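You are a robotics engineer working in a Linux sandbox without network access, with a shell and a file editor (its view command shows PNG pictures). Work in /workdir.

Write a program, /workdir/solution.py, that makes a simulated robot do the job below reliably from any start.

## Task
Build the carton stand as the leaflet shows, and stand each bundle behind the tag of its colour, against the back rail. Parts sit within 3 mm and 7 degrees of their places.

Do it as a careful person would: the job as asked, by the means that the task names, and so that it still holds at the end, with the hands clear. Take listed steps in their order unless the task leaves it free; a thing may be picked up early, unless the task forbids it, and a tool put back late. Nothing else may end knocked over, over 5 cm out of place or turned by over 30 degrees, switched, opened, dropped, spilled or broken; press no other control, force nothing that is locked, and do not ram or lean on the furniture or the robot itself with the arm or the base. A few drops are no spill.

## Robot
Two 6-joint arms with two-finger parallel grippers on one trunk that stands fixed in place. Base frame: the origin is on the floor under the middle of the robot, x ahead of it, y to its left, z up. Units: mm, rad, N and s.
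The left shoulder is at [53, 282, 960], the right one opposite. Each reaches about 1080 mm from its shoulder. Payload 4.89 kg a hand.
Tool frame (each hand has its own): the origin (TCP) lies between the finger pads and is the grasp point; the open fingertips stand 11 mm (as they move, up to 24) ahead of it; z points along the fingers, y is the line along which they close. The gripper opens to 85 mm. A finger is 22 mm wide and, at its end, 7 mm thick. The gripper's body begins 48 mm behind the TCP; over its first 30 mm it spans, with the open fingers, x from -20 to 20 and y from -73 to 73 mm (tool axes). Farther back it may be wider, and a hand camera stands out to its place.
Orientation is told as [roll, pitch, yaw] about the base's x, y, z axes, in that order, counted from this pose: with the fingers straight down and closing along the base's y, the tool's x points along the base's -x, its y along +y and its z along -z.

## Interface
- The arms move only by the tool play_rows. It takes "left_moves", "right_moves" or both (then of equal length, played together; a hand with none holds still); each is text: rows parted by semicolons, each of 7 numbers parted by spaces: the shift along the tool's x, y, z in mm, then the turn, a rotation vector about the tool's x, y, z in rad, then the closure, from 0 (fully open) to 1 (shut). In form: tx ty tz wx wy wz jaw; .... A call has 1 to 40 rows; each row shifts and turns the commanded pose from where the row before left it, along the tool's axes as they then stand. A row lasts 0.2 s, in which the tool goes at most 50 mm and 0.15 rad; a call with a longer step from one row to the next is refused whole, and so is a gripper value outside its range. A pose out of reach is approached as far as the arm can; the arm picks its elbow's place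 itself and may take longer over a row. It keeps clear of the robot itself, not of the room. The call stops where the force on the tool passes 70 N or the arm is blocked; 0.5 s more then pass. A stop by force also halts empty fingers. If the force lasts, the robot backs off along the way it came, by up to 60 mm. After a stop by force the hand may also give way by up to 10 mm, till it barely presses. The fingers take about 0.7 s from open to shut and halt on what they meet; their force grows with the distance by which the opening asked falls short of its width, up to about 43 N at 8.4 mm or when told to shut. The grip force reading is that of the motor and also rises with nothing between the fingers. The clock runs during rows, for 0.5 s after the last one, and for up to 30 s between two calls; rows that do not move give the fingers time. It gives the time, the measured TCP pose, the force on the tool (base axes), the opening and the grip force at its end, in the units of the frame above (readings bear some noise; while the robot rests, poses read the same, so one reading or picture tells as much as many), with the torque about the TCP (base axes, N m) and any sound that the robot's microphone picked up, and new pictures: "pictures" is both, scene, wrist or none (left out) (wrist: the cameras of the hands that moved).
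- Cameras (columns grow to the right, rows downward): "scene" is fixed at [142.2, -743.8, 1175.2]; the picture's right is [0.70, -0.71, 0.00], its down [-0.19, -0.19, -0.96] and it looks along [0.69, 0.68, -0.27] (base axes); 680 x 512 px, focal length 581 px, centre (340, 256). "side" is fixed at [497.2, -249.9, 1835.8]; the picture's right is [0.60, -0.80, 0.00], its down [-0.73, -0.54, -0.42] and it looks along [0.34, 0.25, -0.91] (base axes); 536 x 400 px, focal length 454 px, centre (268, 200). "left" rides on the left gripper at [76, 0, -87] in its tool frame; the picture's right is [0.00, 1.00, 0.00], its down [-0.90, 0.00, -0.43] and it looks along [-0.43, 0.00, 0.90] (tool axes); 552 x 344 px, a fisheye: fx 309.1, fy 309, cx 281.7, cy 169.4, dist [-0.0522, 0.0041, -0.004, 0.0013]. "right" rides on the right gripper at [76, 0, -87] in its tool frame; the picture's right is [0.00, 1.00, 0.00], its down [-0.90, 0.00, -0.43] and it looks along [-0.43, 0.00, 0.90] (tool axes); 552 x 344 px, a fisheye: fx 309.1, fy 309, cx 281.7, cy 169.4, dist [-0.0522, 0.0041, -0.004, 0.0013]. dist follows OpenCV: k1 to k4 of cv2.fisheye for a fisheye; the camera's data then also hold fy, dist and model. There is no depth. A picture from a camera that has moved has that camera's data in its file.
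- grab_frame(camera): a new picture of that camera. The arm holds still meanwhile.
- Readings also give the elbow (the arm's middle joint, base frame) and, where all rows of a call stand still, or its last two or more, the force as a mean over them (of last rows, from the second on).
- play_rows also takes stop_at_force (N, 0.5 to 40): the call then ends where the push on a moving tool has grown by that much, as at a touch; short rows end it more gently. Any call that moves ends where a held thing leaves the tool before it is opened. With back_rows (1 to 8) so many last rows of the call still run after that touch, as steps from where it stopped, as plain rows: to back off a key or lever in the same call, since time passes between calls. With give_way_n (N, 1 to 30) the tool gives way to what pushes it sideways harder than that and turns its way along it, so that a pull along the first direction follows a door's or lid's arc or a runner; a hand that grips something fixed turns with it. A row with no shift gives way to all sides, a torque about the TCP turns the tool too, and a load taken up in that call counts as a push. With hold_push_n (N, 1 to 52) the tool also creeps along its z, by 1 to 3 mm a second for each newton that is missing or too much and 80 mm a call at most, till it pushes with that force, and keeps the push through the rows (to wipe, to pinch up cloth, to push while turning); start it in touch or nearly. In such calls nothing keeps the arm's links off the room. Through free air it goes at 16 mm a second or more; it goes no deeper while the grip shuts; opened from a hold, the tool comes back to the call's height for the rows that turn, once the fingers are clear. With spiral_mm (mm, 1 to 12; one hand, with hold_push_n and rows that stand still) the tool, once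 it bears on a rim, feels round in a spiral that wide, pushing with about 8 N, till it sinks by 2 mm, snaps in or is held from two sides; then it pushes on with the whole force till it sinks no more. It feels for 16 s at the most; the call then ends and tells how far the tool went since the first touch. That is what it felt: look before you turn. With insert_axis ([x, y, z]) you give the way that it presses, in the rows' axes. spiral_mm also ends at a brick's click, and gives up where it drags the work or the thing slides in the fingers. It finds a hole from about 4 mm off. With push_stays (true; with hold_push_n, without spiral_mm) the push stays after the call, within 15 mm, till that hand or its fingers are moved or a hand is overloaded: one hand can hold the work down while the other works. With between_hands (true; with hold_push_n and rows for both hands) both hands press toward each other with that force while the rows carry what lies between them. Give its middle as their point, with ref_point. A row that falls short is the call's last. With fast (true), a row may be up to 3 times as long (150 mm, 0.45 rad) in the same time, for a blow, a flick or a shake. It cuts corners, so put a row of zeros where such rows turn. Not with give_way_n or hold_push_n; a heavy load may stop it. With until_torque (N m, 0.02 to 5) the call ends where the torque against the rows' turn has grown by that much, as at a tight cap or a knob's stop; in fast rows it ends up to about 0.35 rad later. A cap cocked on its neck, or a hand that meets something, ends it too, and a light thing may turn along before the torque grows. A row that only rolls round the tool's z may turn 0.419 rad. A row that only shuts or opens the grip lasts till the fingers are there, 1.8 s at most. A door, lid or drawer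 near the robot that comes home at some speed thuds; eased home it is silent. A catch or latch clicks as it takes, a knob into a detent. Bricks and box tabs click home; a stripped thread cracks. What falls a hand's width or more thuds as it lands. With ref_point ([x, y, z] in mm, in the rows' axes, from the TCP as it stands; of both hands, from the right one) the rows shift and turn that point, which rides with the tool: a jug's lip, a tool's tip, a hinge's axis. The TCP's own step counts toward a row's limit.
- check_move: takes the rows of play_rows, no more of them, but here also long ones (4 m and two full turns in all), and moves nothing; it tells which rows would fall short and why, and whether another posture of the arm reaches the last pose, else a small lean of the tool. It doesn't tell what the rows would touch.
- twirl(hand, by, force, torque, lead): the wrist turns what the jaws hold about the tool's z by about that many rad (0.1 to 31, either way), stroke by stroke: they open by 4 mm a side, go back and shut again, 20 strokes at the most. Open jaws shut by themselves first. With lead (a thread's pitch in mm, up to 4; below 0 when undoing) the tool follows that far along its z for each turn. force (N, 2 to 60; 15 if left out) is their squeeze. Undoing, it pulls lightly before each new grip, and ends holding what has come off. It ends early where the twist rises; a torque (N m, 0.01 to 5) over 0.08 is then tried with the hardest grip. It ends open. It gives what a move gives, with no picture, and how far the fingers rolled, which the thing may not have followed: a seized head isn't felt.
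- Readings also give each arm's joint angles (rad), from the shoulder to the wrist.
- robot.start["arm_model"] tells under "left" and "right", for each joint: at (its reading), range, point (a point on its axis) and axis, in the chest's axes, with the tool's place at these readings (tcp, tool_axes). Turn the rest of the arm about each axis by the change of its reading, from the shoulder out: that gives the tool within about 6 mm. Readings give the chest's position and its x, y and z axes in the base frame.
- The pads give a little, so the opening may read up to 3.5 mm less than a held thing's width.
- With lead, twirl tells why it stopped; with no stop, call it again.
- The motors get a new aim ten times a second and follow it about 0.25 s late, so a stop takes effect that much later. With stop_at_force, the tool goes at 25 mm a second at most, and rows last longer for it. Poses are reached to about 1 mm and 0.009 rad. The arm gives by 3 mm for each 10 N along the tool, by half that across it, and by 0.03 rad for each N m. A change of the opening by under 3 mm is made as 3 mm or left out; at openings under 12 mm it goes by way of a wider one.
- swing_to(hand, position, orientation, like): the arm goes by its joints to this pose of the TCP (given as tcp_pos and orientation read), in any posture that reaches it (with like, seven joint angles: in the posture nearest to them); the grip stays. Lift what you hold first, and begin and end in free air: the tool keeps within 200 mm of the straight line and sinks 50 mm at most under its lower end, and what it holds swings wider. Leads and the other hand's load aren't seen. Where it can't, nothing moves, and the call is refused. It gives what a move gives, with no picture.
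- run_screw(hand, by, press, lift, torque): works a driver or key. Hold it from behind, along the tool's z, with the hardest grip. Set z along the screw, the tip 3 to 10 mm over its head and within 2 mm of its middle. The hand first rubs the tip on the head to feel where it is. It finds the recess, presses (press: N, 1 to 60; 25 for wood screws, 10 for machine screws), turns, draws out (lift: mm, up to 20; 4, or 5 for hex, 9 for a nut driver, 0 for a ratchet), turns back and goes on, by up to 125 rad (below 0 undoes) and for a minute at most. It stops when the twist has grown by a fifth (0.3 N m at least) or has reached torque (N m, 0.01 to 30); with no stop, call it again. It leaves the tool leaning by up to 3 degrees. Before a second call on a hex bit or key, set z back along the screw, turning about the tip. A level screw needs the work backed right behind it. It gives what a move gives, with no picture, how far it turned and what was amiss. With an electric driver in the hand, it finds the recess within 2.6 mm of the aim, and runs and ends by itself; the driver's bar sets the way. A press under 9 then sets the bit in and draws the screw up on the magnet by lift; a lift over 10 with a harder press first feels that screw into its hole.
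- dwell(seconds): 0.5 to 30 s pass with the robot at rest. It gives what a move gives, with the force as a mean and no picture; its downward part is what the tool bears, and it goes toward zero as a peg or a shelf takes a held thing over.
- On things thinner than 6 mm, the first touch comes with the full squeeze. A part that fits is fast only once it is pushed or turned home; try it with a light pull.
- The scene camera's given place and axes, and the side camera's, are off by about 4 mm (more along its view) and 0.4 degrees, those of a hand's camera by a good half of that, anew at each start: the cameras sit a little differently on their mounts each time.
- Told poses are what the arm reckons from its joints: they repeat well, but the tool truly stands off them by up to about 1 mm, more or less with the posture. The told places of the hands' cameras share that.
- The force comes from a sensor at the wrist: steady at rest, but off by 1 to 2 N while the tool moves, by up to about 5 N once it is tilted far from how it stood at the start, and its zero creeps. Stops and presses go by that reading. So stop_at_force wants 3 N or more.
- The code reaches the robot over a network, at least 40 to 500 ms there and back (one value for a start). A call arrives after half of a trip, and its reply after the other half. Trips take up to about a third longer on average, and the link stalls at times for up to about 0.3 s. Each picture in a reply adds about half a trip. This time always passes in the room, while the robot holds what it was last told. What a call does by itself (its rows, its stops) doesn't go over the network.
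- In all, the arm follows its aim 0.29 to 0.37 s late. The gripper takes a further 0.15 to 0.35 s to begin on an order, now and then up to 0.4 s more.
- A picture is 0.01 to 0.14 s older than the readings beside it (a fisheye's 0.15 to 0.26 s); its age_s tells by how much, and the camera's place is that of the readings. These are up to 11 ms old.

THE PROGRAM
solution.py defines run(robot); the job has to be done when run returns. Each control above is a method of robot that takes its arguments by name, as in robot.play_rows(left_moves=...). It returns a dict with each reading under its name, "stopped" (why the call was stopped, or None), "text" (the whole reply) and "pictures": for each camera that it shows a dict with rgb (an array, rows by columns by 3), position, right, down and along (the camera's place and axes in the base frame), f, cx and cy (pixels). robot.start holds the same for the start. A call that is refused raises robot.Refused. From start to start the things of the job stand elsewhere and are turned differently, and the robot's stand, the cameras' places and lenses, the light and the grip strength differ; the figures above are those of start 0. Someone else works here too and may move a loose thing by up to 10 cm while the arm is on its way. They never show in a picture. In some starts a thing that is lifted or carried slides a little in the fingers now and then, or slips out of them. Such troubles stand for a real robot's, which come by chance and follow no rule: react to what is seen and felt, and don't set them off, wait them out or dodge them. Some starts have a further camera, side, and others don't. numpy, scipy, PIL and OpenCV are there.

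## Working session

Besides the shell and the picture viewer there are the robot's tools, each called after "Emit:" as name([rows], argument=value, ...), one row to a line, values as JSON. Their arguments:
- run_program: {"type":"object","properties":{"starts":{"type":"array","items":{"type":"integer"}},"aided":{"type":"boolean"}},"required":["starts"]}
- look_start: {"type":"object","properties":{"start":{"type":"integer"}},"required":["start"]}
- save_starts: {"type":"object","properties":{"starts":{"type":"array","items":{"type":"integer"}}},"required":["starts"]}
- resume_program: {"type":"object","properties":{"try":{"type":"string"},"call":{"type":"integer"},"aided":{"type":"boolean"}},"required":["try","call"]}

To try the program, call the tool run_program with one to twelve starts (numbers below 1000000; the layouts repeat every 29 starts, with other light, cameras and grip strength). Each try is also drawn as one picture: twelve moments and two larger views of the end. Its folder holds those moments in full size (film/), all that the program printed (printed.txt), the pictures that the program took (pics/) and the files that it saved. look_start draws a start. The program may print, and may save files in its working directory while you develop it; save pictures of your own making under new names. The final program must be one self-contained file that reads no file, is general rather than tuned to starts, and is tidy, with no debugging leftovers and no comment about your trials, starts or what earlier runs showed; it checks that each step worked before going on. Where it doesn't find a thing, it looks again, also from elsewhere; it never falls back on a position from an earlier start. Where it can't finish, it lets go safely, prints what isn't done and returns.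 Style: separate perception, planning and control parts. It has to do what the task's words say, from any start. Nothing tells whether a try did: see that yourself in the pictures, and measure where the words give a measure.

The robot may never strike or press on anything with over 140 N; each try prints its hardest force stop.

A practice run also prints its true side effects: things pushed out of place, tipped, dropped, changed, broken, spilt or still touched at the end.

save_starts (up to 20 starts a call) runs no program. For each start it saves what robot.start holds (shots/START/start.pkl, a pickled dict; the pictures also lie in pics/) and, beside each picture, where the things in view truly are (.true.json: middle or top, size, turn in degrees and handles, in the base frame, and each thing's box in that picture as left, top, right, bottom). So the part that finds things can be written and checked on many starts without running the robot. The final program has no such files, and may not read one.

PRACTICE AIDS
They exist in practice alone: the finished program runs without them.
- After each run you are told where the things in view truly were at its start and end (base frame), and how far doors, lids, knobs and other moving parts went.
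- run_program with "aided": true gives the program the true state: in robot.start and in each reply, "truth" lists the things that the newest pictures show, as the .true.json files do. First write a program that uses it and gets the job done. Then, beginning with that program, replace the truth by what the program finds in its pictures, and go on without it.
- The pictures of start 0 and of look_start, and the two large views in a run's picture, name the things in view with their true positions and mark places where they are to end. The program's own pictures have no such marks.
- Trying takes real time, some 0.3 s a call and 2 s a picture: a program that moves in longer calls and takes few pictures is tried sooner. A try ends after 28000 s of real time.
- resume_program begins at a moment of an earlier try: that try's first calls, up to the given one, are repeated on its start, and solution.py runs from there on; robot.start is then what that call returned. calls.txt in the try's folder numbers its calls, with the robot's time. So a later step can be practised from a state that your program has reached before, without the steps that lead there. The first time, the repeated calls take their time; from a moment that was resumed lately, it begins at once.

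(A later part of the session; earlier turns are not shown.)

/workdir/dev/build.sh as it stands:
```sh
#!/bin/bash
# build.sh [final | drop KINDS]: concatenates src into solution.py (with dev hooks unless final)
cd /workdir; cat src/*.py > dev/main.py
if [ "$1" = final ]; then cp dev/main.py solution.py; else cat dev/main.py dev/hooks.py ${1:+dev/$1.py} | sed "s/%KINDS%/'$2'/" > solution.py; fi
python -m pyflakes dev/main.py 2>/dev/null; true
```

```bash
cd /workdir; cat src/f_control.py src/g_job.py
```

```text
# ======================================================================================
# Control
# ======================================================================================

ROWS_PER_CALL = 40
BRISK, CARRYING, CAREFUL, CREEPING = 40.0, 30.0, 5.0, 2.0  # mm a row
SWING = 0.12  # rad a row
PAD_GIVE = 3.5  # the opening may read this much less than the width of what is held


class Trouble(Exception):
    """A step did not go as planned."""


def glide(a, b, stride):
    """One pose for each row on the straight way from a to b; fast ways begin and end gently."""
    distance, angle = gap_between(a, b)
    rows = max(distance / stride, angle / min(SWING, stride / 150))
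    steps = np.ones(int(rows) + 1)
    if stride > CAREFUL and rows > 0.3:
        steps = np.r_[0.3, 0.7, np.ones(max(0, int(np.ceil(rows - 2)))), 0.7, 0.3]
    return [between(a, b, share) for share in np.cumsum(steps) / steps.sum()]


class Driver:
    """Plays motions on the robot and keeps the arms' state up to date from its replies."""

    def __init__(self, robot, scene):
        self.robot, self.scene, self.arms = robot, scene, scene.arms
        self.read(robot.start)
        self.aims = {hand: arm.tool for hand, arm in self.arms.items()}  # the poses that the arms were last told
        self.jaws = {hand: float(np.clip(1 - arm.gap / FULL_GAP, 0, 1)) for hand, arm in self.arms.items()}

    def read(self, reply):
        for hand, arm in self.arms.items():
            rotation = Rotation.from_euler("xyz", reply[f"{hand}_orientation"]).as_matrix() @ FINGERS_DOWN
            arm.tool, arm.gap = pose(reply[f"{hand}_tcp_pos"], rotation), reply[f"{hand}_finger_gap"]
            arm.force = np.array(reply[f"{hand}_contact_force"])
            if arm.held:
                arm.held.pose = arm.tool @ arm.grip.in_hand

    def look(self, arm):
        picture = self.robot.grab_frame(camera=arm.hand)["pictures"][arm.hand]
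        view = View(picture, arm, self.scene)
        arm.lens = view.lens
        return view

    def play(self, arm, poses, **options):
        """Plays one call that leads through the poses; gives the reply."""
        rows = []
        for a, b in zip([self.aims[arm.hand], *poses], poses):
            step = inverse(a) @ b
            rows.append(" ".join(f"{n:.5f}" for n in (*step[:3, 3], *rotvec_of(step[:3, :3]), self.jaws[arm.hand])))
        try:
            reply = self.robot.play_rows(**{f"{arm.hand}_moves": ";".join(rows)}, **options)
        except self.robot.Refused as refusal:
            raise Trouble(f"a move of the {arm.hand} arm was refused: {refusal}") from refusal
        passed = [arm.tool, *poses]
        self.read(reply)
        self.aims[arm.hand] = arm.tool if reply["stopped"] else poses[-1]
        for each in self.arms.values():
            self.check_hold(each, passed if each is arm else [each.tool])
        return reply

    @staticmethod
    def check_hold(arm, passed):
        """Takes the part as lost if the fingers have closed on nothing; it fell a few rows before the arm stopped."""
        part = arm.held
        if part and arm.gap < arm.grip.width - PAD_GIVE:
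            last = np.argmin([gap_between(tool, arm.tool)[0] for tool in passed])
            part.pose, arm.held = passed[max(0, last - 4)] @ arm.grip.in_hand, None
            part.lose()
            raise Trouble(f"the {part.name} slipped out of the {arm.hand} hand")

    def move(self, arm, legs, guard=None):
        """Goes straight to each (pose, stride) in turn; gives why the arm stopped short, or None.

        With a guard, in N, it stops at a touch of that force.
        """
        poses = [self.aims[arm.hand]]
        for corner, stride in legs:
            poses += glide(poses[-1], corner, stride)
        poses = [*poses[1:], poses[-1]]
        for first in range(0, len(poses), ROWS_PER_CALL):
            options = {"stop_at_force": guard} if guard else {}
            stopped = self.play(arm, poses[first:first + ROWS_PER_CALL], **options)["stopped"]
            if stopped:
                return stopped
        return None

    def travel(self, arm, corners):
        """Moves through free air and trues the told pose by where the arm came to rest; gives why it stopped short."""
        stopped = self.move(arm, [(corner, CARRYING if arm.held else BRISK) for corner in corners])
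        distance, angle = gap_between(self.aims[arm.hand], arm.tool)
        self.aims[arm.hand] = between(self.aims[arm.hand], arm.tool, 1.0 if distance > 2 or angle > 0.015 else 0.4)
        return stopped

    def set_gap(self, arm, gap):
        self.jaws[arm.hand] = float(np.clip(1 - gap / FULL_GAP, 0, 1))
        self.play(arm, [self.aims[arm.hand]] * 3)

    def feel_for_hole(self, arm):
        """Presses the held part down and feels round until it sinks in."""
        down = arm.tool[:3, :3].T @ -Z
        self.play(arm, [self.aims[arm.hand]] * 3, hold_push_n=10, spiral_mm=4, insert_axis=down.tolist())
        self.aims[arm.hand] = arm.tool


# ======================================================================================
# The job
# ======================================================================================

BENCH_LEVELS = (760, 720, 800, 680, 840)  # the heights at which the board is looked for
BENCH_SPOTS = ((850, 0), (850, -300), (850, 300), (650, 0), (650, -400), (650, 400))
# Looks of the left hand, mirrored for the right: ahead and aside of a spot, and the hand's yaw and pitch.
CALIBRATION_LOOKS = ((0, 0, 0, 15), (0, 0, 90, 0), (0, 0, 0, 45), (0, 0, -90, 0), (0, 0, 150, -30))
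SURVEY_LOOKS = (((-60, 40, 0, 15), (-30, 280, 0, 15), (-110, 280, 0, 30)),
                ((-130, 100, 30, 0), (-20, 240, 90, 0), (-60, 420, 0, 15)),
                ((40, 60, 0, 30), (-200, 200, 0, 0), (20, 400, -30, 30)))
CLOSE_LOOKS = (((0, 0, 0, 30), (0, 0, -90, 15)),
               ((60, 60, 0, 15), (-60, 60, -60, 30)),
               ((0, 0, 90, 0), (-100, 0, 0, 0)))
SQUEEZE = 5.0  # mm by which the opening asked falls short of a wide part: a moderate grip
CAGE = 12.5  # an opening that lets a hoop settle but not tip over in its holes
MOST_MOVES = 12  # for one part
PATIENCE = 7  # so many fresh attempts may pass with no further part in its place


class Job:
    def __init__(self, robot):
        self.scene = Scene()
        self.driver = Driver(robot, self.scene)
        self.calibrated = False

    # ---- Getting about ----

    def way_for(self, arm, goals):
        """A way to the first of the goals that the arm can get to; the other arm makes room if need be."""
        scene, other = self.scene, self.scene.other(arm)
        corners = route(scene, arm, goals, plain_route)
        if corners is None and not other.held and scene.level is not None:
            self.park(other)
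            corners = route(scene, arm, goals, plain_route)
        return corners or route(scene, arm, goals[:2], winding_route)

    def travel(self, arm, *goals, slack=8):
        """Takes the arm to within slack of one of the goals; it goes on where it stopped because its load slid."""
        why = "it has no clear way"
        for _ in range(4):
            corners = self.way_for(arm, goals)
            if corners is None:
                break
            stopped = self.driver.travel(arm, corners)
            if not stopped and close(arm.tool, corners[-1], slack, slack * DEG / 2):
                return
            why, goals = stopped or "it fell short", [corners[-1]]
            if "left the tool" not in why:
                break
        for goal in goals[:2]:
            self.scene.shun(arm.hand, goal)
        raise Trouble(f"the {arm.hand} arm did not get there: {why}")

    def park(self, arm):
        goals = [rest_pose(self.scene, arm.hand)]
        corners = route(self.scene, arm, goals, plain_route) or route(self.scene, arm, goals, winding_route)
        if corners:
            self.driver.travel(arm, corners)

    def rise(self, arm):
        """Lifts the hand over the height of the tallest part."""
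        heights = self.scene.level + TALLEST + np.array([50, 80, 110])
        if arm.tool[2, 3] < heights[0] - 10:
            self.travel(arm, *(raised(arm.hand, arm.tool, height) for height in heights), rest_pose(self.scene, arm.hand), slack=25)

    # ---- Looking ----

    def glance(self, arm, target, distance, yaw=0, pitch=15):
        """A view of the target from about this distance, with the hand turned about so."""
        scene = self.scene
        wanted = turn(yaw * DEG * Z) @ turn(-pitch * DEG * Y) @ FINGERS_DOWN
        candidates = viewpoints(arm.hand, np.asarray(target, float), (distance, 1.2 * distance))
        space = space_of(scene, arm) if scene.other(arm).held else Space(arm.hand, scene.solids(), scene.fence)
        poses = best_viewpoints(scene, space, arm, candidates, lambda tool: 4 * np.linalg.norm(rotvec_of(tool[:3, :3] @ wanted.T)))
        if poses:
            self.travel(arm, *poses, slack=25)
        return self.driver.look(arm)

    def look_round(self, spot, looks):
        """The views of these looks round a spot of the bench, by each hand that is free."""
        views, centre = [], np.r_[spot[:2], self.scene.base.pose[2, 3]]
        for arm in sorted(self.scene.arms.values(), key=lambda arm: np.linalg.norm(arm.tool[:3, 3] - centre)):
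            side = 1 if arm.hand == "left" else -1
            for ahead, aside, yaw, pitch in () if arm.held else looks:
                views.append(self.glance(arm, centre + [ahead, side * aside, 0], 290, side * yaw, pitch))
        return views

    def look_both(self):
        return [self.driver.look(arm) for arm in self.scene.arms.values()]

    def find_base(self):
        scene, views = self.scene, []
        lowest = min(arm.tool[2, 3] for arm in scene.arms.values())
        scene.fence = Boxes.spanning((0, 2000, -2000, 2000, 0, lowest - 45), (950, 2000, -2000, 2000, 0, 2000))
        for x, y in BENCH_SPOTS:
            views.append(self.glance(scene.arms["left" if y > 0 else "right"], (x, y, BENCH_LEVELS[0]), 400))
            if locate_base(scene, views, BENCH_LEVELS, (500, 1100, -600, 600)):
                scene.fence_in(unsure=True)
                return
        raise Trouble("the base was not found")

    def true_cameras(self):
        self.find_base()
        self.calibrated = calibrate(self.scene, self.look_round(self.scene.base.middle(), CALIBRATION_LOOKS))
        if not self.calibrated:
            raise Trouble("the views of the base did not agree")

    def survey(self):
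        """Looks the bench over: checks what is known, and looks again from elsewhere while a part is missing."""
        scene, views = self.scene, []
        for arm in scene.arms.values():
            self.rise(arm)
        try:
            for looks, close_looks in zip(SURVEY_LOOKS, CLOSE_LOOKS):
                scene.fence_in(unsure=True)
                fresh = self.look_round(scene.base.middle(), looks)
                if not review(scene, fresh):
                    continue
                for spot in [part.lost_at for part in scene.missing() if part.lost_at is not None][:1]:
                    fresh += self.look_round(spot, close_looks)
                views += fresh
                take_stock(scene, views)
                if not scene.missing():
                    scene.taken_stock = True
                    return
            raise Trouble(f"not found: {', '.join(part.name for part in scene.missing() or [scene.base])}")
        finally:
            scene.fence_in()

    def watch(self, part, watcher, passing):
        """Places the free hand where it sees the base and the part."""
        poses = watching_poses(self.scene, watcher, part, passing)
        if not poses:
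            self.park(watcher)
        elif poses[0] is not watcher.tool:
            self.travel(watcher, *poses, slack=25)

    def measure_in_hand(self, arm):
        """Finds how the held part truly lies in the hand, against the stand as both cameras see it."""
        scene, part = self.scene, arm.held
        seen = fit_by_stand(scene, part, self.look_both(), guesses_in_hand(arm))
        if seen is None:
            scene.shun(scene.other(arm).hand, scene.other(arm).tool)
            raise Trouble(f"the {part.name} was not seen in the hand, over the stand")
        part.pose, arm.grip = seen, arm.grip._replace(in_hand=inverse(arm.tool) @ seen)

    # ---- Moving one part ----

    def grasp(self, arm, part, grip, opening, free):
        """Goes in from the free pose and closes the fingers on the part; backs out if they do not get hold of it."""
        driver, tool = self.driver, tool_for(grip, part.pose)
        if grip.skims:
            way_in, down = unit((tool - free)[:3, 3]), (part.pose @ grip.site)[:3, 2]
            driver.move(arm, [(free, CREEPING), (shifted(tool, -5 * way_in), CAREFUL), (tool, CREEPING / 2),
                              (shifted(tool, 5 * down), CREEPING / 2)], guard=4)
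        else:
            driver.move(arm, [(free, CREEPING), (tool, CAREFUL)], guard=6)
        if close(arm.tool, tool, 6.5 if grip.skims else 3, 3 * DEG):
            driver.set_gap(arm, grip.width - SQUEEZE if grip.width > 30 else 0)
            if -PAD_GIVE < arm.gap - grip.width < 2:
                return
        self.release(arm, opening, (free - tool)[:3, 3])
        self.scene.shun(arm.hand, tool)
        raise Trouble(f"the fingers did not get hold of the {part.name}")

    def release(self, arm, opening, way_out):
        arm.held = None
        self.driver.set_gap(arm, opening)
        self.driver.move(arm, [(shifted(self.driver.aims[arm.hand], way_out), 2 * CAREFUL)])

    def pick(self, plan):
        """Takes the part up, unless it has moved since the plan was made."""
        scene, driver, part, access = self.scene, self.driver, plan.part, plan.access
        arm, planned = scene.arms[plan.hand], part.pose
        if in_the_way(scene, arm, (access.free, tool_for(plan.grip, planned), access.lifted)):
            self.park(scene.other(arm))
        self.travel(arm, access.free)
        driver.set_gap(arm, access.opening)
        if part.seat is None:
            track(scene, part, [driver.look(arm)])
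        if part.pose is None:
            raise Trouble(f"the {part.name} is no longer where it was")
        if not close(planned, part.pose, 4, 4 * DEG):
            return
        correction, tool = part.pose @ inverse(planned), tool_for(plan.grip, part.pose)
        self.grasp(arm, part, plan.grip, access.opening, correction @ access.free)
        arm.held, arm.grip = part, plan.grip
        part.picked_at, part.seat, part.goal = part.pose, None, plan.place
        stopped = driver.move(arm, [(correction @ access.lifted, CAREFUL)], guard=15)
        if stopped and "left the tool" in stopped:
            stopped = driver.move(arm, [(correction @ access.lifted, CAREFUL)], guard=15)
        if stopped:
            driver.move(arm, [(tool, CAREFUL)], guard=8)
            self.release(arm, access.opening, (correction @ access.free - tool)[:3, 3])
            scene.shun(arm.hand, tool)
            raise Trouble(f"the {part.name} did not come free: {stopped}")

    def hand_over(self, plan):
        """Passes the held part to the other hand, unless it is seen to lie otherwise than planned."""
        part, taker = plan.part, self.scene.arms[plan.hand]
        giver = self.scene.other(taker)
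        offering = tool_for(giver.grip, plan.meeting)
        self.travel(giver, offering)
        self.travel(taker, plan.access.free)
        self.driver.set_gap(taker, plan.access.opening)
        self.measure_in_hand(giver)
        if not close(plan.meeting, part.pose, 4, 5 * DEG):
            return
        self.grasp(taker, part, plan.grip, plan.access.opening, part.pose @ inverse(plan.meeting) @ plan.access.free)
        taker.held, taker.grip = part, plan.grip
        self.release(giver, plan.release.opening, (plan.release.free - offering)[:3, 3])

    def lower(self, arm, plan, feeling):
        """Lowers the held part straight into its place; tells whether it got there."""
        driver, base = self.driver, self.scene.base
        goal = tool_for(arm.grip, base.pose @ plan.drop_off)
        height = (arm.tool - goal)[2, 3]
        if plan.part.kind == "bundle":
            short = -4 * base.pose[:3, 0]
            if driver.move(arm, [(shifted(goal, short + height * Z), CREEPING), (shifted(goal, short + 2 * Z), CAREFUL)], guard=5):
                return False
            driver.move(arm, [(shifted(goal, 2 * Z - short / 8), CREEPING / 2)], guard=4)
            driver.move(arm, [(shifted(driver.aims[arm.hand], -3.5 * Z), CREEPING / 2)], guard=5)
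        else:
            driver.move(arm, [(shifted(goal, (height - 5) * Z), CREEPING)], guard=8)
            driver.move(arm, [(shifted(goal, -2.0 * (plan.drop_off is plan.place) * Z), CREEPING)], guard=6)
            if feeling and (arm.tool - goal)[2, 3] > 2.5:
                driver.feel_for_hole(arm)
        return (arm.tool - goal)[2, 3] < 2.5

    def put(self, plan):
        """Carries the held part over its place and sets it in, unless it is seen to lie otherwise than planned."""
        scene, driver, part, access = self.scene, self.driver, plan.part, plan.access
        arm, base = scene.arms[plan.hand], scene.base
        put_down = tool_for(plan.grip, base.pose @ plan.drop_off)
        over = inverse(base.pose) @ access.lifted @ plan.grip.in_hand
        self.travel(arm, access.lifted)
        self.watch(part, scene.other(arm), (put_down, access.free))
        for attempt in range(4):
            self.measure_in_hand(arm)
            if not close(put_down, tool_for(arm.grip, base.pose @ plan.drop_off), 6, 4 * DEG):
                return
            if self.lower(arm, plan, feeling=attempt > 0):
                break
            driver.move(arm, [(tool_for(arm.grip, base.pose @ over), CAREFUL)])
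        else:
            scene.shun(arm.hand, put_down)
            raise Trouble(f"the {part.name} did not go in")
        if part.kind == "hoop" and arm.grip.width < CAGE:
            driver.set_gap(arm, CAGE)
        self.release(arm, access.opening, (access.free - put_down)[:3, 3])
        seen = fit_by_stand(scene, part, self.look_both(), guesses_in_place(scene, part, plan.place))
        if seen is None:
            part.lose()
            raise Trouble(f"the {part.name} was not seen in its place")
        note(scene, part, seen)
        if not part.in_place():
            scene.shun(arm.hand, put_down)

    # ---- The leaflet's steps ----

    def advance(self):
        """Makes the moves that the leaflet's steps ask for, in their order; tells whether there were any."""
        moves = []
        while due := parts_due(self.scene):
            plan = next_move(self.scene, due)
            if plan is None or moves.count(plan.part) == MOST_MOVES:
                raise Trouble(f"no hand gets the {(plan.part if plan else due[0]).name} to its place")
            moves.append(plan.part)
            {Pick: self.pick, Pass: self.hand_over, Put: self.put}[type(plan)](plan)
        return bool(moves)

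    def build(self):
        """Works until a look over the whole bench shows all in place; after any trouble it looks first."""
        most_placed, attempts = 0, 0
        while attempts < PATIENCE:
            try:
                if not self.calibrated:
                    self.true_cameras()
                self.survey()
                if not self.advance():
                    return True
            except Trouble as trouble:
                print(f"Looking again: {trouble}.")
            placed = sum(part.in_place() for part in self.scene.seated())
            most_placed, attempts = (placed, 0) if placed > most_placed else (most_placed, attempts + 1)
        return False

    def set_down(self, arm):
        """Lets go of the held part where it was taken from, or failing that on whatever is under it."""
        plan = Mover(self.scene, arm.held).back()
        with suppress(Trouble):
            if plan:
                self.put(plan)
        if arm.held:
            self.driver.move(arm, [(shifted(arm.tool, (self.scene.level - arm.tool[2, 3]) * Z), CAREFUL)], guard=5)
            self.release(arm, arm.grip.width + 10, 60 * Z)

    def withdraw(self):
        for arm in self.scene.arms.values():
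            with suppress(Trouble):
                if arm.held:
                    self.set_down(arm)
        for arm in self.scene.arms.values() if self.scene.level else ():
            with suppress(Trouble):
                self.park(arm)


def run(robot):
    job = Job(robot)
    done = job.build()
    job.withdraw()
    undone = [part.name for part in job.scene.parts[1:] if not part.in_place()]
    if done:
        print("The stand is built, and each bundle stands behind its tag against the back rail.")
    else:
        print(f"Not done: {', '.join(undone) or 'the last look over the stand'}.")
```

```bash
cd /workdir; cat dev/fake.py; cat dev/hooks.py; cat dev/drop.py; dev/build.sh; export OMP_NUM_THREADS=1; (cd dev; timeout 560 python fake.py 0 1 2 3 4 5 6 7 8 9 10 11 12 13 14 > f1.txt 2>&1 &) ; cd dev; timeout 560 python fake.py 15 16 17 18 19 20 21 22 23 24 25 26 27 28 > f2.txt 2>&1; sleep 5; cat f1.txt f2.txt | cut -c1-220 | tail -80
```

```text
"""kinematic dry run: perception replaced by truth"""
import sys;sys.path.insert(0,'/workdir/dev')
from dry import *
class Fake:
    Refused=ZeroDivisionError
    def __init__(s,n):
        s.start=pickle.load(open(f'/workdir/shots/{n}/start.pkl','rb'));s.clock=0;s.calls=0;s.pics=0
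        s.T={h:pose(s.start[h+'_tcp_pos'],FINGERS_DOWN) for h in HANDS};s.gap={h:85. for h in HANDS};s.width={h:0 for h in HANDS};s.jaw={h:0 for h in HANDS}
    def play_rows(s,left_moves=None,right_moves=None,**k):
        h='left' if left_moves else 'right';rows=[np.array(r.split(),float) for r in (left_moves or right_moves).split(';')]
        assert len(rows)<=40
        for r in rows:
            assert np.linalg.norm(r[:3])<=50 and np.linalg.norm(r[3:6])<=.15,r
            s.T[h]=s.T[h]@pose(r[:3],turn(r[3:6]));s.clock+=max(.2,np.linalg.norm(r[:3])/25 if k else 0)
            if posture(h,s.T[h]).stretch>816: print('  !! stretch',posture(h,s.T[h]).stretch)
        if r[6]!=s.jaw[h]: s.gap[h]=max(85*(1-r[6]),s.width[h] if 85*(1-r[6])<s.width[h] else 0);s.clock+=.7
        s.jaw[h]=r[6];s.clock+=.8;s.calls+=1
        o=dict(stopped=None,text='',clock=s.clock)
        for h in HANDS: o.update({h+'_tcp_pos':s.T[h][:3,3],h+'_orientation':Rotation.from_matrix(s.T[h][:3,:3]@FINGERS_DOWN).as_euler('xyz'),h+'_finger_gap':s.gap[h],h+'_contact_force':[0,0,0],h+'_grip_force':0})
        return o
    def grab_frame(s,camera):
        s.pics+=1;c=s.T[camera]@CAMERA_ON_TOOL
        return dict(pictures={camera:dict(s.start['pictures'][camera],position=c[:3,3],down=c[:3,1],along=c[:3,2])})
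_next=main.next_move;_wr=main.winding_route
def setup(n,verbose=False):
    tr=scene_of(n);R=Fake(n)
    def lb(sc,*a): sc.level=758;sc.set_base(tr.base.pose);return True
    def loc(sc,parts,*a):
        for p in parts:
            q=[q for q in tr.parts if q.name==p.name][0];note(sc,p,q.pose)
    main.locate_base=lb;main.locate=loc;main.calibrate=lambda *a:True;main.track=lambda *a:True;main.track_stand=lambda *a:True
    main.fit_by_stand=lambda sc,p,v,g:g[0][0].guess
    job=Job(R);R.odd=[];R.slow=0
    def nx(sc,due):
        t=time.time();pl=_next(sc,due);R.slow=max(R.slow,time.time()-t)
        if pl: R.width[pl.hand]=pl.grip.width
        if pl is None or type(pl) is Pass or type(pl) is Put and pl.drop_off is not pl.place: R.odd.append(desc(sc,pl)[:24]+desc(sc,pl)[-8:])
        if verbose: print('%4.0f'%R.clock,desc(job.scene,pl),'%.1fs'%(time.time()-t))
        return pl
    main.next_move=nx
    wr=main.winding_route
    def w2(*a): R.odd.append("wind%d"%len(a[-1].centres));return _wr(*a)
    main.winding_route=w2
    pk=job.park
    def park(a):
        r=pk(a);R.parks=getattr(R,'parks',0)+1
        if verbose: print('   park',a.hand,r)
        return r
    job.park=park
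    return tr,R,job
def go(n,verbose=False):
    tr,R,job=setup(n,verbose)
    t=time.time();res=job.build();job.withdraw()
    print(n,res,'sim %.0f calls %d pics %d parks %d cpu %.0f slow %.1f'%(R.clock,R.calls,R.pics,getattr(R,'parks',0),time.time()-t,R.slow),R.odd,flush=True)
if __name__=='__main__':
    for n in sys.argv[1:]: go(int(n),len(sys.argv)==2)


# ---------------- dev hooks ----------------
import time as _t, pickle as _pk, traceback as _tb
np.set_printoptions(precision=2, suppress=True, linewidth=220)
def _P6(p): return None if p is None else np.r_[p[:3,3],rotvec_of(p[:3,:3])/DEG]
_S={'clock':0,'n':0,'views':0}
_LOG=open('log.txt','w')
def _log(*a,loud=False):
    print('[%3d %5.0fs]'%(_S['n'],_S['clock']),*a,flush=True,file=_LOG)
    if loud: print('[%3d]'%_S['n'],*a,flush=True)
_play=Driver.play
def _dplay(self,arm,poses,**o):
    t0=arm.tool
    try: r=_play(self,arm,poses,**o)
    except Trouble:
        r=_S['last'];_S['n']+=1;_log('   LOST in play',arm.hand,len(poses),'from',t0[:3,3],'at',arm.tool[:3,3],'gap',arm.gap,(r['stopped'] or '')[:70],loud=True);raise
    _S['clock']=r['clock'];_S['n']+=1
    e=twist_between(poses[-1],arm.tool)
    extra=[x for x in r['text'].split('\n') if not x.startswith(('left_','right_','chest','clock','left joints','right joints','stopped')) and x.strip()]
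    _log('   play',arm.hand,len(poses),o or '','at',arm.tool[:3,3],'err',np.r_[e[:3],e[3:]/DEG],'F',arm.force,'gap',arm.gap,r[arm.hand+'_grip_force'],(r['stopped'] or '')[:130],extra or '',loud=bool(not o and (r['stopped'] or np.linalg.norm(e[:3])>6)))
    return r
Driver.play=_dplay
_look=Driver.look
def _dlook(self,arm):
    v=_look(self,arm);_S['n']+=1;v.n=_S['n']
    sc=_S['job'].scene
    _S.setdefault('snaps',{})[v.n]=dict(hand=arm.hand,arms={h:(a.tool,a.gap,a.camera_fix) for h,a in sc.arms.items()},parts={p.name:(p.pose,sc.level,p.seat,(p.holder.centres,p.holder.halves,p.holder.axes)) for p in sc.parts},
        more={p.name:(p.goal,p.picked_at,p.lost_at) for p in sc.parts},held={h:(a.held.name,tuple(a.grip)) for h,a in sc.arms.items() if a.held},spread=sc.spread,stock=sc.taken_stock)
    return v
Driver.look=_dlook
_fit=fit
def fit(views,items,others,reaches,mounts=None):
    r=_fit(views,items,others,reaches,mounts)
    if (len(views)<=2 and _S['n']>3) or mounts is not None or r[0].support>0.5 and _S['n']>3:
        for it,f in list(zip(items,r))[:1]+list(zip(items,r))[1:][-1:]:
            if it.rides: continue
            d=twist_between(it.guess,f.pose)
            _log('   fit',it.shape.kind,it.shape.tint,[getattr(v,'n',0) for v in views],'sup %.2f n %d'%(f.support,f.count),'moved',np.r_[d[:3],d[3:]/DEG],'to',f.pose[:3,3])
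    if mounts: _log('mounts',{h:_P6(m) for h,m in mounts.items()})
    return r
def _wrap(cls,name,before=None,after=None):
    f=getattr(cls,name)
    def g(self,*a,**k):
        if before: before(self,*a,**k)
        r=f(self,*a,**k)
        if after: after(self,r,*a,**k)
        return r
    setattr(cls,name,g)
def _desc(sc,pl):
    if pl is None: return 'NONE'
    kind=type(pl).__name__.upper()
    t=tool_for(pl.grip,pl.meeting if kind=='PASS' else pl.part.pose if kind=='PICK' else sc.base.pose@pl.drop_off);ps=posture(pl.hand,t)
    return '%-4s %-13s %-5s cost %4.1f site %s w%2d%s tilt %2.0f roll %4.0f str %3.0f room %.1f open %d'%(kind,pl.part.name,pl.hand,getattr(pl,'cost',0),np.round(pl.grip.site[:3,3]),pl.grip.width,' skim'*bool(pl.grip.skims),np.arccos(-t[2,2])/DEG,ps.roll/DEG,ps.stretch,pl.access.room,pl.access.opening)+(' lean %.0f'%(np.arccos(min(1,pl.drop_off[2,2]))/DEG) if kind=='PUT' else ' at %s'%t[:3,3].round())
_next=next_move
def next_move(sc,due):
    t=_t.process_time();pl=_next(sc,due);_log(_desc(sc,pl),'cpu %.1f'%(_t.process_time()-t),loud=pl is None or type(pl) is Pass or pl.grip.cost>5.9);return pl
def _dump(self,*a,**k):
    for p in self.scene.parts: _log('PART',p.name,_P6(p.pose),'seat' if p.seat is not None else '','OK' if p.seat is not None and p.in_place() else '')
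_wrap(Job,'survey',after=_dump)
def _seat(self,r,plan):
    p=plan.part
    if self.scene.holder_of(p): return _log('REPLAN',p.name,loud=True)
    if p.seat is None: return _log('NOT SEATED',p.name,_P6(p.pose),loud=True)
    pl=min(p.places,key=lambda q:sum(gap_between(q,p.seat)));d=twist_between(pl,p.seat)
    _log('SEAT',p.name,np.r_[d[:3],d[3:]/DEG],'base',_P6(self.scene.base.pose),'' if p.in_place() else 'OFF',loud=not p.in_place())
_wrap(Job,'put',after=_seat)
_wrap(Job,'lower',after=lambda self,r,arm,plan,feeling:r or _log('LOWER FAILED',plan.part.name,loud=True))
_wrap(Job,'__init__',after=lambda self,r,*a:_S.update(job=self))
_Tinit=Trouble.__init__
def _tinit(self,*a):
    _Tinit(self,*a);_log('TROUBLE',*a)
Trouble.__init__=_tinit
_run=run
def run(robot):
    try: _run(robot)
    except Exception: _tb.print_exc(file=__import__('sys').stdout)
    finally:
        _pk.dump(_S.get('snaps'),open('snaps.pkl','wb'));_log('END cpu %.0f clock %.0f'%(_t.process_time(),_S['clock']),loud=True)

_read=Driver.read
def _dread(self,reply):
    _S['last']=reply;_read(self,reply)
Driver.read=_dread


# ---------------- dev: deliberate drops ----------------
_KINDS=%KINDS%
_play2=Driver.play
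def _droplay(self,arm,poses,**o):
    if 'rng' not in _S:
        _S['rng']=rng=np.random.default_rng(int(self.robot.start['pictures']['left']['rgb'].sum())%1000003)
        _S['todo']={k:[int(rng.integers(n)),rng.random()<0.15] for k,n in (('hoop',5),('rail',1),('tag',4),('bundle',4)) if k in _KINDS};_S['seen']=[]
    p=arm.held;rng=_S['rng']
    if p and p not in _S['seen']: _S['seen'].append(p)
    if p and p.kind in _S['todo'] and len(poses)>6:
        k,at_lift=_S['todo'][p.kind]
        if [q for q in _S['seen'] if q.kind==p.kind].index(p)==k and (at_lift or not o):
            del _S['todo'][p.kind]
            cut=int(rng.integers(2,len(poses)-2));poses=poses[:cut+3];rows=[]
            for i,(a,b) in enumerate(zip([self.aims[arm.hand],*poses],poses)):
                st=inverse(a)@b;j=self.jaws[arm.hand] if i<cut else 1-(arm.grip.width+5)/FULL_GAP
                rows.append(" ".join(f"{n:.5f}" for n in (*st[:3,3],*rotvec_of(st[:3,:3]),j)))
            passed=[arm.tool,*poses]
            self.robot.play_rows(**{f"{arm.hand}_moves":";".join(rows)})
            r=self.robot.play_rows(**{f"{arm.hand}_moves":"0 0 0 0 0 0 %f;0 0 0 0 0 0 %f"%((self.jaws[arm.hand],)*2)});_S['n']+=2
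            self.read(r);self.aims[arm.hand]=arm.tool
            _log('DROP',p.name,'at',(poses[cut]@arm.grip.in_hand)[:3,3].round(),'gap',arm.gap,loud=True)
            self.check_hold(arm,passed)
            return dict(r,stopped='left the tool')
    return _play2(self,arm,poses,**o)
Driver.play=_droplay
def _found(self,*a):
    for p in self.scene.parts[1:]:
        if p.picked_at is not None and p.seat is None and not self.scene.holder_of(p) and p.pose is not None: _log('FOUND',p.name,p.middle().round(),'up',p.pose[2,:3].round(2),loud=True)
_wrap(Job,'survey',after=_found)
0 True sim 632 calls 200 pics 93 parks 10 cpu 24 slow 3.4 ['PUT  back rail     right lean 14']
1 True sim 630 calls 199 pics 93 parks 12 cpu 26 slow 4.1 []
2 True sim 626 calls 199 pics 93 parks 12 cpu 24 slow 2.7 []
3 True sim 615 calls 197 pics 93 parks 11 cpu 24 slow 2.7 []
4 True sim 632 calls 201 pics 93 parks 12 cpu 23 slow 3.4 ['PUT  back rail     right lean 12']
5 True sim 611 calls 197 pics 93 parks 11 cpu 23 slow 2.4 []
6 True sim 612 calls 197 pics 93 parks 11 cpu 25 slow 3.8 []
7 True sim 603 calls 196 pics 93 parks 9 cpu 23 slow 2.1 []
8 True sim 622 calls 198 pics 93 parks 9 cpu 21 slow 3.4 ['PUT  back rail     right lean 10']
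9 True sim 663 calls 200 pics 93 parks 13 cpu 29 slow 4.5 []
10 True sim 604 calls 195 pics 93 parks 9 cpu 22 slow 1.9 []
11 True sim 627 calls 198 pics 93 parks 9 cpu 25 slow 3.7 ['PUT  back rail     right9 lean 8']
12 True sim 628 calls 199 pics 93 parks 10 cpu 24 slow 2.7 []
15 True sim 604 calls 195 pics 93 parks 9 cpu 22 slow 1.8 []
16 True sim 639 calls 199 pics 93 parks 11 cpu 20 slow 2.6 []
17 True sim 571 calls 191 pics 93 parks 6 cpu 22 slow 3.7 ['PUT  back rail     left  lean 10']
18 True sim 628 calls 200 pics 93 parks 10 cpu 21 slow 2.8 []
19 True sim 599 calls 195 pics 93 parks 9 cpu 22 slow 1.5 []
20 True sim 638 calls 199 pics 93 parks 11 cpu 23 slow 3.4 []
21 True sim 622 calls 198 pics 93 parks 12 cpu 27 slow 4.5 []
22 True sim 634 calls 199 pics 93 parks 10 cpu 21 slow 3.3 ['PUT  back rail     right lean 12']
23 True sim 569 calls 191 pics 93 parks 6 cpu 22 slow 3.8 ['PUT  back rail     left  lean 10']
24 True sim 600 calls 196 pics 93 parks 10 cpu 21 slow 1.4 []
25 True sim 611 calls 197 pics 93 parks 11 cpu 26 slow 4.0 []
26 True sim 616 calls 196 pics 93 parks 10 cpu 21 slow 1.7 []
27 True sim 572 calls 191 pics 93 parks 6 cpu 24 slow 4.0 ['PUT  back rail     left  lean 10']
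28 True sim 592 calls 194 pics 93 parks 8 cpu 24 slow 3.7 ['PUT  back rail     right lean 12']
```

```bash
cd /workdir; sleep 45; tail -3 dev/f1.txt; dev/build.sh drop none
```

```text
12 True sim 628 calls 199 pics 93 parks 10 cpu 24 slow 2.7 []
13 True sim 682 calls 203 pics 93 parks 15 cpu 31 slow 2.1 ['PUT  red tag       right4 lean 8', 'wind1']
14 True sim 604 calls 195 pics 93 parks 9 cpu 23 slow 1.7 []
```

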